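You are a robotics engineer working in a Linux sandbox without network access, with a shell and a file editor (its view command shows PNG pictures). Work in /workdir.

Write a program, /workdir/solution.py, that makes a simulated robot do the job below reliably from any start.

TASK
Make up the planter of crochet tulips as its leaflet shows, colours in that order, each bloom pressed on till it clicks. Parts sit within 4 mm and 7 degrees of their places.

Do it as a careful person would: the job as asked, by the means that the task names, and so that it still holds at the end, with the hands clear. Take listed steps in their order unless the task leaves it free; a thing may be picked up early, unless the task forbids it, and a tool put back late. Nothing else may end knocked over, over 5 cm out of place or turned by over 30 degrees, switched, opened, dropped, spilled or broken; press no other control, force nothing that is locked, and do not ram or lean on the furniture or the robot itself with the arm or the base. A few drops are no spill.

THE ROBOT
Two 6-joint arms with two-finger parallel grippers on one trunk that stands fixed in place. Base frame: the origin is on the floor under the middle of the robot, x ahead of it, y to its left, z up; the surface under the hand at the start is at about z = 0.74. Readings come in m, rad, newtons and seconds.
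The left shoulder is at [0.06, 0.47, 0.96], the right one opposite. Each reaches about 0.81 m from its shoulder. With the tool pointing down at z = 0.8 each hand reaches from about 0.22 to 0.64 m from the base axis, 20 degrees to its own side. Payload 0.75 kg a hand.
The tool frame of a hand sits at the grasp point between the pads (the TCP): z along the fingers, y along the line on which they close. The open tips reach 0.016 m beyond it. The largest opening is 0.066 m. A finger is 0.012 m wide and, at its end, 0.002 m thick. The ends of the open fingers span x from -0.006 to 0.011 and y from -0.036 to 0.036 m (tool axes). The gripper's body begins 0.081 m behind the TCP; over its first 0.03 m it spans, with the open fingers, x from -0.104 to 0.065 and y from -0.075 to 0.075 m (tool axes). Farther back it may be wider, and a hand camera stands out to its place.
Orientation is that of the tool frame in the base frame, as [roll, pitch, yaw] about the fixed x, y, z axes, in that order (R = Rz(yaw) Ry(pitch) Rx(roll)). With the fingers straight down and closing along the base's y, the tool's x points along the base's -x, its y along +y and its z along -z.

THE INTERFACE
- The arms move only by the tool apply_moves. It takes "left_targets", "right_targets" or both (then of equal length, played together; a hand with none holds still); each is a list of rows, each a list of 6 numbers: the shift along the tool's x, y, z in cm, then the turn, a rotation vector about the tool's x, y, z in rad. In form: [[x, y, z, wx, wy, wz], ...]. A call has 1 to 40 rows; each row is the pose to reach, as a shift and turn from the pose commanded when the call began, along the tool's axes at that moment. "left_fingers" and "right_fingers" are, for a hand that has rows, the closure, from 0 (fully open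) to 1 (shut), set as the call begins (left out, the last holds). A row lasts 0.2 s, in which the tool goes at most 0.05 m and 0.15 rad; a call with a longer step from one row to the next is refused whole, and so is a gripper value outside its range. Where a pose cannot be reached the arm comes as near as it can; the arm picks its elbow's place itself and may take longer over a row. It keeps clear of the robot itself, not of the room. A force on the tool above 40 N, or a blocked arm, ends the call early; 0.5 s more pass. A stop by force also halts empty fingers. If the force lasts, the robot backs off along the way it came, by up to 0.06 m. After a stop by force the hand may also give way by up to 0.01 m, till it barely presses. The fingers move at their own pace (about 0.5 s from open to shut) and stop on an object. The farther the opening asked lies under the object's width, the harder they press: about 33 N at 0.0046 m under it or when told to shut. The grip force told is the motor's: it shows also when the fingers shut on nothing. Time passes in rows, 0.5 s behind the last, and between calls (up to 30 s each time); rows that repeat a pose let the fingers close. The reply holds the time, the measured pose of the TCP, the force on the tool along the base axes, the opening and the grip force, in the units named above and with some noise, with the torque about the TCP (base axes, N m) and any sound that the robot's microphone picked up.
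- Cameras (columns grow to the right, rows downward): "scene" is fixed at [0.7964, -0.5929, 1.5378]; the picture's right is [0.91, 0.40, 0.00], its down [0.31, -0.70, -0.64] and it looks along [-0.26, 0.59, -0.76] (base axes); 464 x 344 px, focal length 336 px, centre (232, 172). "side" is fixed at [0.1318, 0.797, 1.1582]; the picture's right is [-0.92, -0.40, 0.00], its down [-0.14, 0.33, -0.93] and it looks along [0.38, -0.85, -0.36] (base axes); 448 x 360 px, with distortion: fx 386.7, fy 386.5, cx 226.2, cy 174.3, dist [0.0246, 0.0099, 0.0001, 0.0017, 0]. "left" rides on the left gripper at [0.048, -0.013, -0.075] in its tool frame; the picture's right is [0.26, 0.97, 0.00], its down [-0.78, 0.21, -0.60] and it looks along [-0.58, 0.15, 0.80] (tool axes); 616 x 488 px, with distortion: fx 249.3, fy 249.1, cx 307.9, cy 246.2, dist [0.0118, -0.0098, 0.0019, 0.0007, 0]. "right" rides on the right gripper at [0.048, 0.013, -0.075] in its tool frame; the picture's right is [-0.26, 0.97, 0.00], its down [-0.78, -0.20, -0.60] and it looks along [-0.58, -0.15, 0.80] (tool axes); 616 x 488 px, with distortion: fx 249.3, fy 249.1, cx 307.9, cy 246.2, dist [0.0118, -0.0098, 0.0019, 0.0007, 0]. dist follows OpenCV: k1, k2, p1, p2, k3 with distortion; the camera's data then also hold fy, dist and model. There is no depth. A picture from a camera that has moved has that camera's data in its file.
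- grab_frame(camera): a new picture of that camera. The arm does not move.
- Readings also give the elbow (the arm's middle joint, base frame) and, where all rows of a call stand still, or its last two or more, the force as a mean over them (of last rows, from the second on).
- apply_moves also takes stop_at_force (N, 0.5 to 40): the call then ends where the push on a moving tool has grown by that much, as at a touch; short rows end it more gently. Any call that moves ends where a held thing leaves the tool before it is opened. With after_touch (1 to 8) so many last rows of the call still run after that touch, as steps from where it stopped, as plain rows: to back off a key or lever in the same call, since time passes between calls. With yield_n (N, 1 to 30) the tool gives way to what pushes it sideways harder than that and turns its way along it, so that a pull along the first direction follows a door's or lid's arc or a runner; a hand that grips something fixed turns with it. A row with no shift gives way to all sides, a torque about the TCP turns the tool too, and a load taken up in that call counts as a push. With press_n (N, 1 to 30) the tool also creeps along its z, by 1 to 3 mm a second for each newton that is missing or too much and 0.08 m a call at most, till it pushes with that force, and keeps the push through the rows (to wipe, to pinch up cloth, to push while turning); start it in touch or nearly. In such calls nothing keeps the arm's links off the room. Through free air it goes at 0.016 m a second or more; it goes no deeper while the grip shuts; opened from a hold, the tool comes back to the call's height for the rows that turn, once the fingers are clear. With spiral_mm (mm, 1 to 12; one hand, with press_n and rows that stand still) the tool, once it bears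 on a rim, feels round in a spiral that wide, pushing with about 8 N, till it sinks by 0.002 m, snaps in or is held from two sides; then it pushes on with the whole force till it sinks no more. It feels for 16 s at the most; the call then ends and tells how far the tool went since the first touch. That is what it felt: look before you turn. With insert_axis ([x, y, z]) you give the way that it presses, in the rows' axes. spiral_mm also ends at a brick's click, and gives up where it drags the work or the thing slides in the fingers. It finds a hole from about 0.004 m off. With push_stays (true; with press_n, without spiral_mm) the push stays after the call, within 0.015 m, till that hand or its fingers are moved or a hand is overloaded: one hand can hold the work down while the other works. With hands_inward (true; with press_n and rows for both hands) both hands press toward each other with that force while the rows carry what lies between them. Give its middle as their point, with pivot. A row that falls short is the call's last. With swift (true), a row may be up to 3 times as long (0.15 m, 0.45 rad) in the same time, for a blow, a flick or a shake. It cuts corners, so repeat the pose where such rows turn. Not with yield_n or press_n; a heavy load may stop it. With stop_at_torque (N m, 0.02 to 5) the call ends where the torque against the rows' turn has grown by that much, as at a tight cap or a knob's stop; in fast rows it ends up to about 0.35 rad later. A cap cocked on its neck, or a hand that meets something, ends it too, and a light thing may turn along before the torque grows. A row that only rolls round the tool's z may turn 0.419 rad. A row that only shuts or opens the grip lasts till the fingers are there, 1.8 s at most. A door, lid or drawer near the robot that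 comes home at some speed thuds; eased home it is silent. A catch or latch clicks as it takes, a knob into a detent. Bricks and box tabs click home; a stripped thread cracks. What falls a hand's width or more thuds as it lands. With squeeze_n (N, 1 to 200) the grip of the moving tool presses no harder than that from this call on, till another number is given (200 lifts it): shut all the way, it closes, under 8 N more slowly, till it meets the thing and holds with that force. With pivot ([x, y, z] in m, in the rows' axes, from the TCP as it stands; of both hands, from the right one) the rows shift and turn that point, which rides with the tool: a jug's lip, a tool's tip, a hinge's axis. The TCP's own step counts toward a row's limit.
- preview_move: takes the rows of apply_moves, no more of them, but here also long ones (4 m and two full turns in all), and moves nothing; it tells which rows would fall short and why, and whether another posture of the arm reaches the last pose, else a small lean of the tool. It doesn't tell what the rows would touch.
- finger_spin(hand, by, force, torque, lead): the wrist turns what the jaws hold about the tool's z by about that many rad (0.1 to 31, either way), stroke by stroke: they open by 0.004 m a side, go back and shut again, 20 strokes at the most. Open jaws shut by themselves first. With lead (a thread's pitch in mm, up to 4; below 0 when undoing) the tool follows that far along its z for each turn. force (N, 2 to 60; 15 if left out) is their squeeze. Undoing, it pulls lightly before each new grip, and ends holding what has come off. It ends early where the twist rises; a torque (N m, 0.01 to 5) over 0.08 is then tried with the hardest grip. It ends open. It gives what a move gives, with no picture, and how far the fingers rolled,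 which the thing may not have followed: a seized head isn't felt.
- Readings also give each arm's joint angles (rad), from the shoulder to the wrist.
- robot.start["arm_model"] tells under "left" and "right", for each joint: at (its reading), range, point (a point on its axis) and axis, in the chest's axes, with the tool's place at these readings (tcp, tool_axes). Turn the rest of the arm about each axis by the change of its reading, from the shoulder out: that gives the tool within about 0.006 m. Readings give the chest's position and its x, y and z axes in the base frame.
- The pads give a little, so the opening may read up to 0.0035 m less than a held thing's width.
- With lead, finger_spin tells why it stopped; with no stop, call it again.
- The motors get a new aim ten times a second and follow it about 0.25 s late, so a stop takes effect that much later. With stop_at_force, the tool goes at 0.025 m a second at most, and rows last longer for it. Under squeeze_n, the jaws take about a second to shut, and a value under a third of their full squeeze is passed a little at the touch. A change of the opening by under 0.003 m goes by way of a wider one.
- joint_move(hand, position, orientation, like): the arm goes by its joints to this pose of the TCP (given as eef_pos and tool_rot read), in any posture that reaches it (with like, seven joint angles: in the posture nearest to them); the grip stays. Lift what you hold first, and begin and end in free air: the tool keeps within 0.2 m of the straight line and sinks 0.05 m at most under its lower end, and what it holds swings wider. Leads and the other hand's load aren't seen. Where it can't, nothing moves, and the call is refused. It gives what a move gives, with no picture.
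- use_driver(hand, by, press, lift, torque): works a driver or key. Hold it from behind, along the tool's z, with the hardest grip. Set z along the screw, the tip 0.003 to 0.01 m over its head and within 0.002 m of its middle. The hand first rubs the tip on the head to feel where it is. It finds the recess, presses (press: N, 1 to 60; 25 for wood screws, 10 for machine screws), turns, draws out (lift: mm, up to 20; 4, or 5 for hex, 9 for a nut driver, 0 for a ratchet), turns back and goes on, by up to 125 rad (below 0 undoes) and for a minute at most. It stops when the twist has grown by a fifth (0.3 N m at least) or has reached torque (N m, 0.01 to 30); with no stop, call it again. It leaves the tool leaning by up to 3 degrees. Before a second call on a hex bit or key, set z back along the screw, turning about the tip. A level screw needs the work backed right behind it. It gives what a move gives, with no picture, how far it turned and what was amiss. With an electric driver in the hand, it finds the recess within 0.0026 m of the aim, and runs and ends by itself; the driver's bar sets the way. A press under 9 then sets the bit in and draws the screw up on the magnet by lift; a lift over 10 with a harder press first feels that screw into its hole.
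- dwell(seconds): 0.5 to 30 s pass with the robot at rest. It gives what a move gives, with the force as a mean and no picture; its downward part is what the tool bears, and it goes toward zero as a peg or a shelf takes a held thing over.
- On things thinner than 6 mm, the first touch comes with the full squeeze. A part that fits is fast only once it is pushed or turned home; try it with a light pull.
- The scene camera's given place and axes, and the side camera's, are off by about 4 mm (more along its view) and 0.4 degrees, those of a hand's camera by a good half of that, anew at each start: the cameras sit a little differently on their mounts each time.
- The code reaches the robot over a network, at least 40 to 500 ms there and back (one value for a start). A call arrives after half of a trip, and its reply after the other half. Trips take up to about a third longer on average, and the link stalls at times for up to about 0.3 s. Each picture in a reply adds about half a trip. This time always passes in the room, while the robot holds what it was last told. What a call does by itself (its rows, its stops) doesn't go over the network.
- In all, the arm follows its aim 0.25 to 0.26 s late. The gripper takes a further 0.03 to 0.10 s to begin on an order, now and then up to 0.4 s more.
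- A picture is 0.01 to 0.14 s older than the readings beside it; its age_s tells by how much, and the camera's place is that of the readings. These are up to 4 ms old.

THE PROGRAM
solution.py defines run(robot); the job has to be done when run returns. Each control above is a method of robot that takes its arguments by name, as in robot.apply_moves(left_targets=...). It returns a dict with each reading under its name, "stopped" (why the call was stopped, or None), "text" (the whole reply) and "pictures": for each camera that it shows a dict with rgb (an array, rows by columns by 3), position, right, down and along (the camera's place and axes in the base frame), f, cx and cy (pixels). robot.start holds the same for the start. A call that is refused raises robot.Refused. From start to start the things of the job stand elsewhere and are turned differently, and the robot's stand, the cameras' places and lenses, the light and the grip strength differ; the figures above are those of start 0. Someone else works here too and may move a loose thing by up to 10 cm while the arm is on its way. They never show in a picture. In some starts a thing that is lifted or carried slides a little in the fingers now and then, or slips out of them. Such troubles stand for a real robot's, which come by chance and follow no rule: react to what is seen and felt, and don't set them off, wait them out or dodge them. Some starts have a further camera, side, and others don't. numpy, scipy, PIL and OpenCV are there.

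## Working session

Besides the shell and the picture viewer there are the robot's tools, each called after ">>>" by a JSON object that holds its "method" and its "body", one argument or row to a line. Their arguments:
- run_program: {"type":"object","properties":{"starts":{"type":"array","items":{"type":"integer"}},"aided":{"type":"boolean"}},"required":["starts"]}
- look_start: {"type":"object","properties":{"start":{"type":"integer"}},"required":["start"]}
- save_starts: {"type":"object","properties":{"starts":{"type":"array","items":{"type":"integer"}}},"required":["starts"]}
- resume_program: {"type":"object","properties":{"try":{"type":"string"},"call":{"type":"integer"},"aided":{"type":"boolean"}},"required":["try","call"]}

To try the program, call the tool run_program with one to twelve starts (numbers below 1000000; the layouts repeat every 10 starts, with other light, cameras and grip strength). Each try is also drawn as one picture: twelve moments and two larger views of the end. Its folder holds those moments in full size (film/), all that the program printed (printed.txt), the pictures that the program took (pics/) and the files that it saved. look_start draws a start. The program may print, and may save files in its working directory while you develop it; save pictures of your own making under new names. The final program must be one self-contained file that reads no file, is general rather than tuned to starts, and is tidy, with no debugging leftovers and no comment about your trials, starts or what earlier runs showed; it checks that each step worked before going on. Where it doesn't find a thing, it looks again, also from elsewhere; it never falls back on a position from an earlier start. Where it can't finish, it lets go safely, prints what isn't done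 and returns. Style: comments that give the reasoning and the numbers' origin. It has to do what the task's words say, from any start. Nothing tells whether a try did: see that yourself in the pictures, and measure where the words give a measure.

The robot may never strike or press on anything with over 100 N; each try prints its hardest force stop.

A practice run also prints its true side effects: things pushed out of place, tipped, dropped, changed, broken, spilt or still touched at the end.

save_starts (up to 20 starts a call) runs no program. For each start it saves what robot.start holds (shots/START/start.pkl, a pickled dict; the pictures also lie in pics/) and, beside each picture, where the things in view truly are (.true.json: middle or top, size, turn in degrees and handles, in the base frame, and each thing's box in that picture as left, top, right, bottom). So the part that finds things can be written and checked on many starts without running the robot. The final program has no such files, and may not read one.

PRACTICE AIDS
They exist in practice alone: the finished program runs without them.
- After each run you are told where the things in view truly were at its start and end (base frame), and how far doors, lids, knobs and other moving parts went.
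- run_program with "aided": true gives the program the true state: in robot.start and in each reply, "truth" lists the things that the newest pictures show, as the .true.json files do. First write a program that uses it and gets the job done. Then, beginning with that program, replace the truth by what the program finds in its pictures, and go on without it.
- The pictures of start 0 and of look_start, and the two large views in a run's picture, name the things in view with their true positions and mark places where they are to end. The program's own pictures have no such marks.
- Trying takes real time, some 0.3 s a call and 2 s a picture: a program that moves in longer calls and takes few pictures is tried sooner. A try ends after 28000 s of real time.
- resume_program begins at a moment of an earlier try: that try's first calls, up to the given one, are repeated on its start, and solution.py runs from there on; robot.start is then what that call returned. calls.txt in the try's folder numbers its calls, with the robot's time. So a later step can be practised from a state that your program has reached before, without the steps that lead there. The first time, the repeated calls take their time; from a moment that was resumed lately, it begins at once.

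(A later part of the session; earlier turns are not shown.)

>>> {"method": "run_program", "body": {
  "starts": [169,171,172,173,174,175,176,177,178,180],
  "aided": true
}}

```text
start 169: the program ran to its end; ended at 1763 s after 893 calls; force stops 0; side effects: none; picture: runs/062_start169/film.png
truly, at the start (base frame, m): clay planter middle [0.565, 0.077, 0.763], turned -91.0 degrees; soil pad middle [0.454, 0.103, 0.766], turned -93.0 degrees; tulip stem middle [0.485, 0.309, 0.814], turned -88.0 degrees; leaf pair middle [0.489, 0.397, 0.776], turned -10.0 degrees; tulip stem middle [0.524, 0.309, 0.814], turned -88.0 degrees; leaf pair middle [0.587, 0.378, 0.776], turned 84.0 degrees; tulip stem middle [0.57, 0.31, 0.814], turned -88.0 degrees; leaf pair middle [0.736, 0.338, 0.776], turned 22.0 degrees; tulip stem middle [0.608, 0.313, 0.814], turned -88.0 degrees; leaf pair middle [0.404, 0.498, 0.776], turned 170.0 degrees; tulip stem middle [0.652, 0.312, 0.814], turned -88.0 degrees; leaf pair middle [0.671, 0.44, 0.776], turned -90.0 degrees; crochet toadstool middle [0.673, 0.166, 0.769], turned -114.0 degrees; tulip bloom middle [0.63, -0.302, 0.76], turned -135.0 degrees; tulip bloom middle [0.391, -0.168, 0.76], turned 75.0 degrees; tulip bloom middle [0.647, -0.024, 0.76], turned 13.0 degrees
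truly, at the end (base frame, m): clay planter middle [0.327, 0.064, 0.763], turned -91.0 degrees; soil pad middle [0.328, 0.064, 0.774], turned -91.0 degrees; tulip stem middle [0.335, -0.012, 0.843], turned 110.0 degrees; leaf pair middle [0.335, -0.011, 0.836], turned 91.0 degrees; tulip stem middle [0.32, 0.039, 0.831], turned 120.0 degrees; leaf pair middle [0.32, 0.139, 0.836], turned 92.0 degrees; tulip stem middle [0.337, 0.09, 0.832], turned 92.0 degrees; leaf pair middle [0.32, 0.039, 0.836], turned 90.0 degrees; tulip stem middle [0.32, 0.139, 0.843], turned 76.0 degrees; leaf pair middle [0.337, 0.189, 0.836], turned 87.0 degrees; tulip stem middle [0.337, 0.188, 0.821], turned -114.0 degrees; leaf pair middle [0.336, 0.089, 0.836], turned 88.0 degrees; crochet toadstool middle [0.319, -0.061, 0.809], turned -96.0 degrees; tulip bloom middle [0.337, 0.188, 0.897], turned -45.0 degrees; tulip bloom middle [0.32, 0.139, 0.919], turned 31.0 degrees; tulip bloom middle [0.338, 0.091, 0.907], turned 6.0 degrees
The leaflet shows, from the left: red, yellow, purple, white, pink
END done=17/17

start 171: the program ran to its end; ended at 1954 s after 954 calls; force stops 0; side effects: none; picture: runs/062_start171/film.png
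truly, at the start (base frame, m): clay planter middle [0.601, 0.064, 0.763], turned 85.0 degrees; soil pad middle [0.485, 0.098, 0.766], turned -96.0 degrees; tulip stem middle [0.51, 0.311, 0.814], turned -90.0 degrees; leaf pair middle [0.288, 0.41, 0.776], turned -72.0 degrees; tulip stem middle [0.549, 0.309, 0.814], turned -90.0 degrees; leaf pair middle [0.451, 0.423, 0.776], turned -60.0 degrees; tulip stem middle [0.595, 0.307, 0.814], turned -90.0 degrees; leaf pair middle [0.389, 0.31, 0.776], turned 175.0 degrees; tulip stem middle [0.633, 0.309, 0.814], turned -90.0 degrees; leaf pair middle [0.744, 0.375, 0.776], turned -23.0 degrees; tulip stem middle [0.676, 0.306, 0.814], turned -90.0 degrees; leaf pair middle [0.614, 0.447, 0.776], turned -19.0 degrees; crochet toadstool middle [0.385, 0.078, 0.769], turned 136.0 degrees; tulip bloom middle [0.643, -0.242, 0.76], turned -20.0 degrees; tulip bloom middle [0.406, -0.049, 0.76], turned 102.0 degrees; tulip bloom middle [0.444, -0.115, 0.76], turned -36.0 degrees
truly, at the end (base frame, m): clay planter middle [0.503, 0.096, 0.763], turned 100.0 degrees; soil pad middle [0.504, 0.096, 0.774], turned 101.0 degrees; tulip stem middle [0.526, 0.024, 0.843], turned -93.0 degrees; leaf pair middle [0.483, 0.168, 0.836], turned 100.0 degrees; tulip stem middle [0.501, 0.07, 0.831], turned 164.0 degrees; leaf pair middle [0.49, 0.221, 0.836], turned 101.0 degrees; tulip stem middle [0.507, 0.122, 0.831], turned 159.0 degrees; leaf pair middle [0.525, 0.024, 0.836], turned -79.0 degrees; tulip stem middle [0.483, 0.168, 0.843], turned 129.0 degrees; leaf pair middle [0.501, 0.07, 0.836], turned 101.0 degrees; tulip stem middle [0.489, 0.22, 0.821], turned -136.0 degrees; leaf pair middle [0.508, 0.121, 0.836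], turned -80.0 degrees; crochet toadstool middle [0.519, -0.028, 0.809], turned -168.0 degrees; tulip bloom middle [0.489, 0.22, 0.897], turned -28.0 degrees; tulip bloom middle [0.483, 0.168, 0.919], turned 28.0 degrees; tulip bloom middle [0.507, 0.122, 0.907], turned 39.0 degrees
The leaflet shows, from the left: red, yellow, purple, white, pink
END done=17/17

start 172: the program ran to its end; ended at 2186 s after 1088 calls; force stops 0; side effects: none; picture: runs/062_start172/film.png
truly, at the start (base frame, m): clay planter middle [0.444, 0.168, 0.763], turned 176.0 degrees; soil pad middle [0.441, -0.073, 0.766], turned 21.0 degrees; tulip stem middle [0.45, 0.268, 0.814], turned -87.0 degrees; leaf pair middle [0.233, 0.22, 0.776], turned -113.0 degrees; tulip stem middle [0.489, 0.269, 0.814], turned -87.0 degrees; leaf pair middle [0.614, 0.403, 0.776], turned -87.0 degrees; tulip stem middle [0.535, 0.269, 0.814], turned -87.0 degrees; leaf pair middle [0.663, 0.153, 0.776], turned -31.0 degrees; tulip stem middle [0.573, 0.273, 0.814], turned -87.0 degrees; leaf pair middle [0.483, 0.363, 0.776], turned 136.0 degrees; tulip stem middle [0.617, 0.272, 0.814], turned -87.0 degrees; leaf pair middle [0.764, 0.476, 0.776], turned 132.0 degrees; crochet toadstool middle [0.712, 0.357, 0.769], turned 106.0 degrees; tulip bloom middle [0.592, 0.06, 0.76], turned 83.0 degrees; tulip bloom middle [0.677, -0.156, 0.76], turned -151.0 degrees; tulip bloom middle [0.576, -0.259, 0.76], turned 87.0 degrees
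truly, at the end (base frame, m): clay planter middle [0.419, 0.077, 0.763], turned -168.0 degrees; soil pad middle [0.42, 0.077, 0.774], turned 12.0 degrees; tulip stem middle [0.544, 0.095, 0.821], turned 178.0 degrees; leaf pair middle [0.349, 0.053, 0.836], turned 11.0 degrees; tulip stem middle [0.492, 0.1, 0.843], turned -99.0 degrees; leaf pair middle [0.446, 0.074, 0.836], turned -168.0 degrees; tulip stem middle [0.447, 0.074, 0.831], turned -92.0 degrees; leaf pair middle [0.395, 0.079, 0.836], turned 12.0 degrees; tulip stem middle [0.395, 0.079, 0.831], turned -93.0 degrees; leaf pair middle [0.544, 0.095, 0.836], turned 12.0 degrees; tulip stem middle [0.348, 0.053, 0.843], turned -97.0 degrees; leaf pair middle [0.492, 0.101, 0.836], turned 11.0 degrees; crochet toadstool middle [0.296, 0.058, 0.809], turned 133.0 degrees; tulip bloom middle [0.544, 0.095, 0.897], turned 19.0 degrees; tulip bloom middle [0.492, 0.1, 0.919], turned -89.0 degrees; tulip bloom middle [0.447, 0.074, 0.907], turned 160.0 degrees
The leaflet shows, from the left: red, yellow, purple, white, pink
END done=17/17

start 173: the program ran to its end; ended at 1804 s after 935 calls; force stops 0; side effects: none; picture: runs/062_start173/film.png
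truly, at the start (base frame, m): clay planter middle [0.614, 0.125, 0.763], turned -92.0 degrees; soil pad middle [0.443, 0.074, 0.766], turned 88.0 degrees; tulip stem middle [0.442, 0.349, 0.814], turned -96.0 degrees; leaf pair middle [0.43, 0.582, 0.776], turned -70.0 degrees; tulip stem middle [0.481, 0.343, 0.814], turned -96.0 degrees; leaf pair middle [0.449, 0.495, 0.776], turned -157.0 degrees; tulip stem middle [0.527, 0.337, 0.814], turned -96.0 degrees; leaf pair middle [0.782, 0.479, 0.776], turned 158.0 degrees; tulip stem middle [0.565, 0.334, 0.814], turned -96.0 degrees; leaf pair middle [0.713, 0.41, 0.776], turned 2.0 degrees; tulip stem middle [0.608, 0.327, 0.814], turned -96.0 degrees; leaf pair middle [0.555, 0.427, 0.776], turned -130.0 degrees; crochet toadstool middle [0.517, 0.222, 0.769], turned -120.0 degrees; tulip bloom middle [0.282, 0.041, 0.76], turned 172.0 degrees; tulip bloom middle [0.726, -0.18, 0.76], turned 17.0 degrees; tulip bloom middle [0.49, -0.265, 0.76], turned 145.0 degrees
truly, at the end (base frame, m): clay planter middle [0.432, 0.047, 0.763], turned -106.0 degrees; soil pad middle [0.432, 0.048, 0.774], turned 74.0 degrees; tulip stem middle [0.419, -0.026, 0.843], turned 132.0 degrees; leaf pair middle [0.419, -0.026, 0.836], turned -107.0 degrees; tulip stem middle [0.418, 0.027, 0.831], turned 120.0 degrees; leaf pair middle [0.447, 0.07, 0.836], turned 73.0 degrees; tulip stem middle [0.447, 0.07, 0.831], turned 120.0 degrees; leaf pair middle [0.418, 0.026, 0.836], turned 75.0 degrees; tulip stem middle [0.474, 0.166, 0.821], turned 134.0 degrees; leaf pair middle [0.444, 0.122, 0.836], turned 74.0 degrees; tulip stem middle [0.445, 0.122, 0.843], turned -125.0 degrees; leaf pair middle [0.474, 0.167, 0.836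], turned -106.0 degrees; crochet toadstool middle [0.39, -0.07, 0.809], turned -143.0 degrees; tulip bloom middle [0.474, 0.166, 0.897], turned -180.0 degrees; tulip bloom middle [0.445, 0.122, 0.919], turned 10.0 degrees; tulip bloom middle [0.447, 0.07, 0.907], turned -124.0 degrees
The leaflet shows, from the left: red, yellow, purple, white, pink
END done=17/17

start 174: the program ran to its end; ended at 2052 s after 935 calls; force stops 0; side effects: none; picture: runs/062_start174/film.png
truly, at the start (base frame, m): clay planter middle [0.573, 0.125, 0.763], turned -84.0 degrees; soil pad middle [0.354, 0.069, 0.766], turned -96.0 degrees; tulip stem middle [0.52, 0.367, 0.814], turned -85.0 degrees; leaf pair middle [0.355, 0.431, 0.776], turned 179.0 degrees; tulip stem middle [0.559, 0.369, 0.814], turned -85.0 degrees; leaf pair middle [0.625, 0.471, 0.776], turned 77.0 degrees; tulip stem middle [0.605, 0.372, 0.814], turned -85.0 degrees; leaf pair middle [0.438, 0.556, 0.776], turned -121.0 degrees; tulip stem middle [0.643, 0.376, 0.814], turned -85.0 degrees; leaf pair middle [0.685, 0.568, 0.776], turned -90.0 degrees; tulip stem middle [0.687, 0.377, 0.814], turned -85.0 degrees; leaf pair middle [0.675, 0.281, 0.776], turned 137.0 degrees; crochet toadstool middle [0.423, 0.267, 0.769], turned 83.0 degrees; tulip bloom middle [0.678, 0.066, 0.76], turned -35.0 degrees; tulip bloom middle [0.478, 0.071, 0.76], turned 116.0 degrees; tulip bloom middle [0.449, -0.131, 0.76], turned -20.0 degrees
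truly, at the end (base frame, m): clay planter middle [0.349, 0.124, 0.763], turned -84.0 degrees; soil pad middle [0.35, 0.124, 0.774], turned 96.0 degrees; tulip stem middle [0.366, 0.05, 0.843], turned 111.0 degrees; leaf pair middle [0.344, 0.249, 0.836], turned -84.0 degrees; tulip stem middle [0.344, 0.098, 0.831], turned 84.0 degrees; leaf pair middle [0.366, 0.05, 0.836], turned 97.0 degrees; tulip stem middle [0.355, 0.149, 0.831], turned 90.0 degrees; leaf pair middle [0.354, 0.15, 0.836], turned -84.0 degrees; tulip stem middle [0.334, 0.198, 0.843], turned 70.0 degrees; leaf pair middle [0.333, 0.198, 0.836], turned -84.0 degrees; tulip stem middle [0.344, 0.249, 0.821], turned -116.0 degrees; leaf pair middle [0.344, 0.098, 0.836], turned -83.0 degrees; crochet toadstool middle [0.355, -0.001, 0.809], turned 104.0 degrees; tulip bloom middle [0.344, 0.249, 0.897], turned -149.0 degrees; tulip bloom middle [0.334, 0.198, 0.919], turned 179.0 degrees; tulip bloom middle [0.355, 0.149, 0.907], turned 44.0 degrees
The leaflet shows, from the left: red, yellow, purple, white, pink
END done=17/17

start 175: the program ran to its end; ended at 2183 s after 1001 calls; force stops 0; side effects: none; picture: runs/062_start175/film.png
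truly, at the start (base frame, m): clay planter middle [0.59, -0.024, 0.763], turned 88.0 degrees; soil pad middle [0.339, -0.002, 0.766], turned 9.0 degrees; tulip stem middle [0.478, 0.177, 0.814], turned -90.0 degrees; leaf pair middle [0.345, 0.363, 0.776], turned -59.0 degrees; tulip stem middle [0.517, 0.176, 0.814], turned -90.0 degrees; leaf pair middle [0.304, 0.205, 0.776], turned -84.0 degrees; tulip stem middle [0.563, 0.174, 0.814], turned -90.0 degrees; leaf pair middle [0.734, 0.217, 0.776], turned 3.0 degrees; tulip stem middle [0.601, 0.176, 0.814], turned -90.0 degrees; leaf pair middle [0.547, 0.349, 0.776], turned 93.0 degrees; tulip stem middle [0.645, 0.173, 0.814], turned -90.0 degrees; leaf pair middle [0.676, 0.344, 0.776], turned 12.0 degrees; crochet toadstool middle [0.438, 0.11, 0.769], turned 42.0 degrees; tulip bloom middle [0.301, -0.261, 0.76], turned 16.0 degrees; tulip bloom middle [0.329, -0.117, 0.76], turned 115.0 degrees; tulip bloom middle [0.441, -0.404, 0.76], turned 166.0 degrees
truly, at the end (base frame, m): clay planter middle [0.523, -0.029, 0.763], turned 71.0 degrees; soil pad middle [0.523, -0.03, 0.774], turned 71.0 degrees; tulip stem middle [0.505, -0.104, 0.843], turned -135.0 degrees; leaf pair middle [0.571, 0.085, 0.836], turned -110.0 degrees; tulip stem middle [0.507, -0.052, 0.831], turned -143.0 degrees; leaf pair middle [0.505, -0.105, 0.836], turned -109.0 degrees; tulip stem middle [0.539, -0.01, 0.831], turned -169.0 degrees; leaf pair middle [0.507, -0.051, 0.836], turned 71.0 degrees; tulip stem middle [0.572, 0.085, 0.821], turned -88.0 degrees; leaf pair middle [0.539, -0.01, 0.836], turned 69.0 degrees; tulip stem middle [0.54, 0.043, 0.843], turned -67.0 degrees; leaf pair middle [0.54, 0.042, 0.836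], turned -107.0 degrees; crochet toadstool middle [0.474, -0.146, 0.809], turned 97.0 degrees; tulip bloom middle [0.572, 0.085, 0.897], turned -82.0 degrees; tulip bloom middle [0.54, 0.043, 0.919], turned -164.0 degrees; tulip bloom middle [0.539, -0.01, 0.907], turned 135.0 degrees
The leaflet shows, from the left: red, yellow, purple, white, pink
END done=17/17

start 176: the program ran to its end; ended at 2428 s after 1283 calls; force stops 0; side effects: none; picture: runs/062_start176/film.png
truly, at the start (base frame, m): clay planter middle [0.615, -0.139, 0.763], turned -83.0 degrees; soil pad middle [0.486, -0.126, 0.766], turned -97.0 degrees; tulip stem middle [0.488, 0.164, 0.814], turned -87.0 degrees; leaf pair middle [0.47, 0.248, 0.776], turned 45.0 degrees; tulip stem middle [0.528, 0.164, 0.814], turned -87.0 degrees; leaf pair middle [0.354, 0.034, 0.776], turned 88.0 degrees; tulip stem middle [0.574, 0.165, 0.814], turned -87.0 degrees; leaf pair middle [0.337, 0.167, 0.776], turned -29.0 degrees; tulip stem middle [0.612, 0.168, 0.814], turned -87.0 degrees; leaf pair middle [0.511, 0.362, 0.776], turned 134.0 degrees; tulip stem middle [0.655, 0.168, 0.814], turned -87.0 degrees; leaf pair middle [0.728, 0.274, 0.776], turned 161.0 degrees; crochet toadstool middle [0.582, 0.278, 0.769], turned -56.0 degrees; tulip bloom middle [0.344, -0.325, 0.76], turned -48.0 degrees; tulip bloom middle [0.278, -0.172, 0.76], turned -99.0 degrees; tulip bloom middle [0.306, -0.059, 0.76], turned 17.0 degrees
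truly, at the end (base frame, m): clay planter middle [0.546, -0.029, 0.763], turned -129.0 degrees; soil pad middle [0.544, -0.029, 0.774], turned 51.0 degrees; tulip stem middle [0.504, -0.093, 0.843], turned -156.0 degrees; leaf pair middle [0.585, 0.034, 0.836], turned 51.0 degrees; tulip stem middle [0.63, 0.063, 0.821], turned -114.0 degrees; leaf pair middle [0.63, 0.063, 0.836], turned 51.0 degrees; tulip stem middle [0.566, -0.015, 0.831], turned -158.0 degrees; leaf pair middle [0.567, -0.015, 0.836], turned -129.0 degrees; tulip stem middle [0.522, -0.044, 0.831], turned -173.0 degrees; leaf pair middle [0.504, -0.093, 0.836], turned -129.0 degrees; tulip stem middle [0.586, 0.034, 0.843], turned -115.0 degrees; leaf pair middle [0.522, -0.044, 0.836], turned -129.0 degrees; crochet toadstool middle [0.46, -0.121, 0.809], turned -3.0 degrees; tulip bloom middle [0.63, 0.063, 0.897], turned -115.0 degrees; tulip bloom middle [0.586, 0.034, 0.919], turned 155.0 degrees; tulip bloom middle [0.566, -0.015, 0.907], turned -103.0 degrees
The leaflet shows, from the left: red, yellow, purple, white, pink
Trouble: something keeps the hand from the yellow bloom.
END done=17/17

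start 177: the program ran to its end; ended at 1921 s after 953 calls; force stops 0; side effects: none; picture: runs/062_start177/film.png
truly, at the start (base frame, m): clay planter middle [0.566, -0.049, 0.763], turned -90.0 degrees; soil pad middle [0.37, -0.101, 0.766], turned 90.0 degrees; tulip stem middle [0.484, 0.203, 0.814], turned -95.0 degrees; leaf pair middle [0.315, 0.316, 0.776], turned 87.0 degrees; tulip stem middle [0.523, 0.198, 0.814], turned -95.0 degrees; leaf pair middle [0.417, 0.376, 0.776], turned -30.0 degrees; tulip stem middle [0.569, 0.193, 0.814], turned -95.0 degrees; leaf pair middle [0.758, 0.277, 0.776], turned 51.0 degrees; tulip stem middle [0.607, 0.192, 0.814], turned -95.0 degrees; leaf pair middle [0.209, 0.154, 0.776], turned -130.0 degrees; tulip stem middle [0.65, 0.185, 0.814], turned -95.0 degrees; leaf pair middle [0.641, 0.388, 0.776], turned -10.0 degrees; crochet toadstool middle [0.557, 0.272, 0.769], turned 133.0 degrees; tulip bloom middle [0.488, -0.346, 0.76], turned -44.0 degrees; tulip bloom middle [0.443, -0.244, 0.76], turned -79.0 degrees; tulip bloom middle [0.639, -0.07, 0.76], turned 5.0 degrees
truly, at the end (base frame, m): clay planter middle [0.393, -0.009, 0.763], turned -121.0 degrees; soil pad middle [0.394, -0.008, 0.774], turned 59.0 degrees; tulip stem middle [0.362, -0.076, 0.843], turned -159.0 degrees; leaf pair middle [0.426, 0.06, 0.836], turned 61.0 degrees; tulip stem middle [0.374, -0.026, 0.831], turned 147.0 degrees; leaf pair middle [0.465, 0.095, 0.836], turned 59.0 degrees; tulip stem middle [0.414, 0.009, 0.831], turned 144.0 degrees; leaf pair middle [0.413, 0.009, 0.836], turned 59.0 degrees; tulip stem middle [0.465, 0.095, 0.821], turned 142.0 degrees; leaf pair middle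 [0.375, -0.026, 0.836], turned 60.0 degrees; tulip stem middle [0.426, 0.061, 0.843], turned -106.0 degrees; leaf pair middle [0.362, -0.077, 0.836], turned 58.0 degrees; crochet toadstool middle [0.323, -0.111, 0.809], turned 88.0 degrees; tulip bloom middle [0.465, 0.095, 0.897], turned -92.0 degrees; tulip bloom middle [0.426, 0.061, 0.919], turned 145.0 degrees; tulip bloom middle [0.414, 0.009, 0.907], turned 77.0 degrees
The leaflet shows, from the left: red, yellow, purple, white, pink
Trouble: the yellow bloom did not go in.
END done=17/17

start 178: the program ran to its end; ended at 2499 s after 1203 calls; force stops 0; side effects: none; picture: runs/062_start178/film.png
truly, at the start (base frame, m): clay planter middle [0.552, -0.06, 0.763], turned 96.0 degrees; soil pad middle [0.445, 0.05, 0.766], turned -90.0 degrees; tulip stem middle [0.471, 0.261, 0.814], turned -94.0 degrees; leaf pair middle [0.522, 0.429, 0.776], turned 74.0 degrees; tulip stem middle [0.51, 0.258, 0.814], turned -94.0 degrees; leaf pair middle [0.532, 0.152, 0.776], turned 177.0 degrees; tulip stem middle [0.556, 0.253, 0.814], turned -94.0 degrees; leaf pair middle [0.292, 0.219, 0.776], turned 61.0 degrees; tulip stem middle [0.594, 0.252, 0.814], turned -94.0 degrees; leaf pair middle [0.623, 0.383, 0.776], turned -104.0 degrees; tulip stem middle [0.637, 0.246, 0.814], turned -94.0 degrees; leaf pair middle [0.382, 0.434, 0.776], turned 154.0 degrees; crochet toadstool middle [0.676, 0.141, 0.769], turned -6.0 degrees; tulip bloom middle [0.674, -0.175, 0.76], turned 35.0 degrees; tulip bloom middle [0.384, -0.167, 0.76], turned -82.0 degrees; tulip bloom middle [0.674, 0.052, 0.76], turned -55.0 degrees
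truly, at the end (base frame, m): clay planter middle [0.367, 0.032, 0.763], turned 66.0 degrees; soil pad middle [0.368, 0.031, 0.774], turned -114.0 degrees; tulip stem middle [0.345, -0.041, 0.843], turned 120.0 degrees; leaf pair middle [0.344, -0.041, 0.836], turned 66.0 degrees; tulip stem middle [0.351, 0.011, 0.831], turned 111.0 degrees; leaf pair middle [0.386, 0.05, 0.836], turned -115.0 degrees; tulip stem middle [0.386, 0.05, 0.831], turned 118.0 degrees; leaf pair middle [0.35, 0.011, 0.836], turned 67.0 degrees; tulip stem middle [0.427, 0.142, 0.821], turned 141.0 degrees; leaf pair middle [0.391, 0.103, 0.836], turned -117.0 degrees; tulip stem middle [0.392, 0.102, 0.843], turned -35.0 degrees; leaf pair middle [0.426, 0.142, 0.836], turned 66.0 degrees; crochet toadstool middle [0.31, -0.08, 0.809], turned 41.0 degrees; tulip bloom middle [0.427, 0.142, 0.897], turned 20.0 degrees; tulip bloom middle [0.392, 0.102, 0.919], turned -137.0 degrees; tulip bloom middle [0.386, 0.05, 0.907], turned -23.0 degrees
The leaflet shows, from the left: red, yellow, purple, white, pink
Trouble: there is no way to fit the purple bloom.
Trouble: there is no way to fit the purple bloom.
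Trouble: there is no way to fit the purple bloom.
Trouble: there is no way to fit the purple bloom.
END done=17/17

start 180: the program ran to its end; ended at 1630 s after 833 calls; force stops 0; side effects: none; picture: runs/062_start180/film.png
truly, at the start (base frame, m): clay planter middle [0.561, -0.029, 0.763], turned -94.0 degrees; soil pad middle [0.449, -0.032, 0.766], turned -95.0 degrees; tulip stem middle [0.484, 0.173, 0.814], turned -87.0 degrees; leaf pair middle [0.385, 0.372, 0.776], turned 102.0 degrees; tulip stem middle [0.524, 0.174, 0.814], turned -87.0 degrees; leaf pair middle [0.629, 0.311, 0.776], turned 122.0 degrees; tulip stem middle [0.57, 0.175, 0.814], turned -87.0 degrees; leaf pair middle [0.752, 0.285, 0.776], turned -144.0 degrees; tulip stem middle [0.608, 0.178, 0.814], turned -87.0 degrees; leaf pair middle [0.435, 0.265, 0.776], turned -83.0 degrees; tulip stem middle [0.651, 0.177, 0.814], turned -87.0 degrees; leaf pair middle [0.543, 0.359, 0.776], turned -13.0 degrees; crochet toadstool middle [0.364, 0.159, 0.769], turned 75.0 degrees; tulip bloom middle [0.646, -0.225, 0.76], turned 17.0 degrees; tulip bloom middle [0.481, -0.249, 0.76], turned 111.0 degrees; tulip bloom middle [0.545, -0.308, 0.76], turned 111.0 degrees
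truly, at the end (base frame, m): clay planter middle [0.43, -0.031, 0.763], turned -110.0 degrees; soil pad middle [0.43, -0.03, 0.774], turned -110.0 degrees; tulip stem middle [0.412, -0.103, 0.843], turned -141.0 degrees; leaf pair middle [0.448, 0.044, 0.836], turned 70.0 degrees; tulip stem middle [0.414, -0.05, 0.831], turned 162.0 degrees; leaf pair middle [0.446, -0.01, 0.836], turned 70.0 degrees; tulip stem middle [0.446, -0.009, 0.831], turned 160.0 degrees; leaf pair middle [0.414, -0.051, 0.836], turned -109.0 degrees; tulip stem middle [0.481, 0.085, 0.821], turned -109.0 degrees; leaf pair middle [0.412, -0.103, 0.836], turned 70.0 degrees; tulip stem middle [0.448, 0.043, 0.843], turned -83.0 degrees; leaf pair middle [0.48, 0.084, 0.836], turned 70.0 degrees; crochet toadstool middle [0.379, -0.144, 0.809], turned 145.0 degrees; tulip bloom middle [0.481, 0.085, 0.897], turned 74.0 degrees; tulip bloom middle [0.448, 0.043, 0.919], turned 179.0 degrees; tulip bloom middle [0.446, -0.009, 0.907], turned -119.0 degrees
The leaflet shows, from the left: red, yellow, purple, white, pink
END done=17/17
```

```bash
cd /workdir; grep "MOVE\|PRINT" runs/062_start178/log.txt | cut -c1-170 | grep -n -B8 -A6 "no way" | head -80; ls src; cat build.py
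```

```text
15-[549 1117s] MOVE leaf pair left 4.8 from [62.5 38.4] slot 7 [39.3 10.3] h-24 t36 at [-0.  0. 19.]
16-[591 1191s] MOVE leaf pair left 4.5 from [29.5 21.8] rest [33.1 23.4] h-52 t49 at [-2.5 17.5 46. ]
17-[611 1232s] MOVE leaf pair left 1.2 from [33.3 23.3] slot 9 [35.1  1.3] h-24 t52 at [ 0.  0. 19.]
18-[667 1350s] MOVE red bloom right 0.8 from [ 67.7 -17.4] slot 11 [42.8 14.1] h35 t56 at [ 0.  0. 28.]
19-[699 1413s] MOVE yellow bloom right 0.1 from [ 33.9 -30.5] slot 12 [39.2 10.4] h79 t45 at [ 0.  0. 24.]
20-[737 1480s] MOVE white bloom right 0.0 from [ 44.  -32.3] slot 14 [35.1  1.2] h80 t35 at [ 0.  0. 24.]
21-[768 1538s] MOVE pink bloom right 0.0 from [ 26.3 -26.9] slot 15 [34.5 -4. ] h80 t35 at [ 0.  0. 24.]
22-[804 1600s] MOVE toadstool left 5.6 from [67.9 14.1] rest [65.1 33.6] h-51 t45 at [ 0.   0.  45.5]
23:[826 1649s] PRINT Trouble: there is no way to fit the purple bloom.
24:[891 1774s] PRINT Trouble: there is no way to fit the purple bloom.
25:[953 1912s] PRINT Trouble: there is no way to fit the purple bloom.
26:[1015 2049s] PRINT Trouble: there is no way to fit the purple bloom.
27-[1077 2186s] MOVE purple bloom left 12.0 from [67.7  5.3] rest [58.5  8.7] h-70 t56 at [ 0.  0. 28.]
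28-[1100 2254s] MOVE purple bloom left 0.6 from [58.5  8.4] slot 13 [38.8  5.1] h36 t25 at [ 0.  0. 24.]
29-[1152 2369s] MOVE toadstool left 0.7 from [65.4 33.4] slot 16 [31.1 -7.9] h5 t45 at [ 0.   0.  45.5]
30-[1202 2490s] PRINT END done=17/17
05_about.py
10_kinematics.py
15_colours.py
17_shapes.py
20_calibration.py
30_arm.py
40_fitting.py
42_kinds.py
45_finding.py
50_planning.py
60_bench.py
70_handling.py
80_job.py
85_run.py
#!/usr/bin/env python3
import sys,glob
s=''.join(open(f).read() for f in sorted(glob.glob('/workdir/src/*.py')))
for f in sys.argv[1:]: s+='\n\n'+open(f).read()
open('/workdir/solution.py','w').write(s.rstrip('\n')+'\n')
compile(s,'solution.py','exec')
```

```bash
cd /workdir; grep -n "no way" src/*.py
```

```text
src/85_run.py:18:            raise Trouble(f"there is no way to move the {part.kind.name}")
src/85_run.py:66:        raise Trouble(f"there is no way to fit the {part.kind.name}")
```

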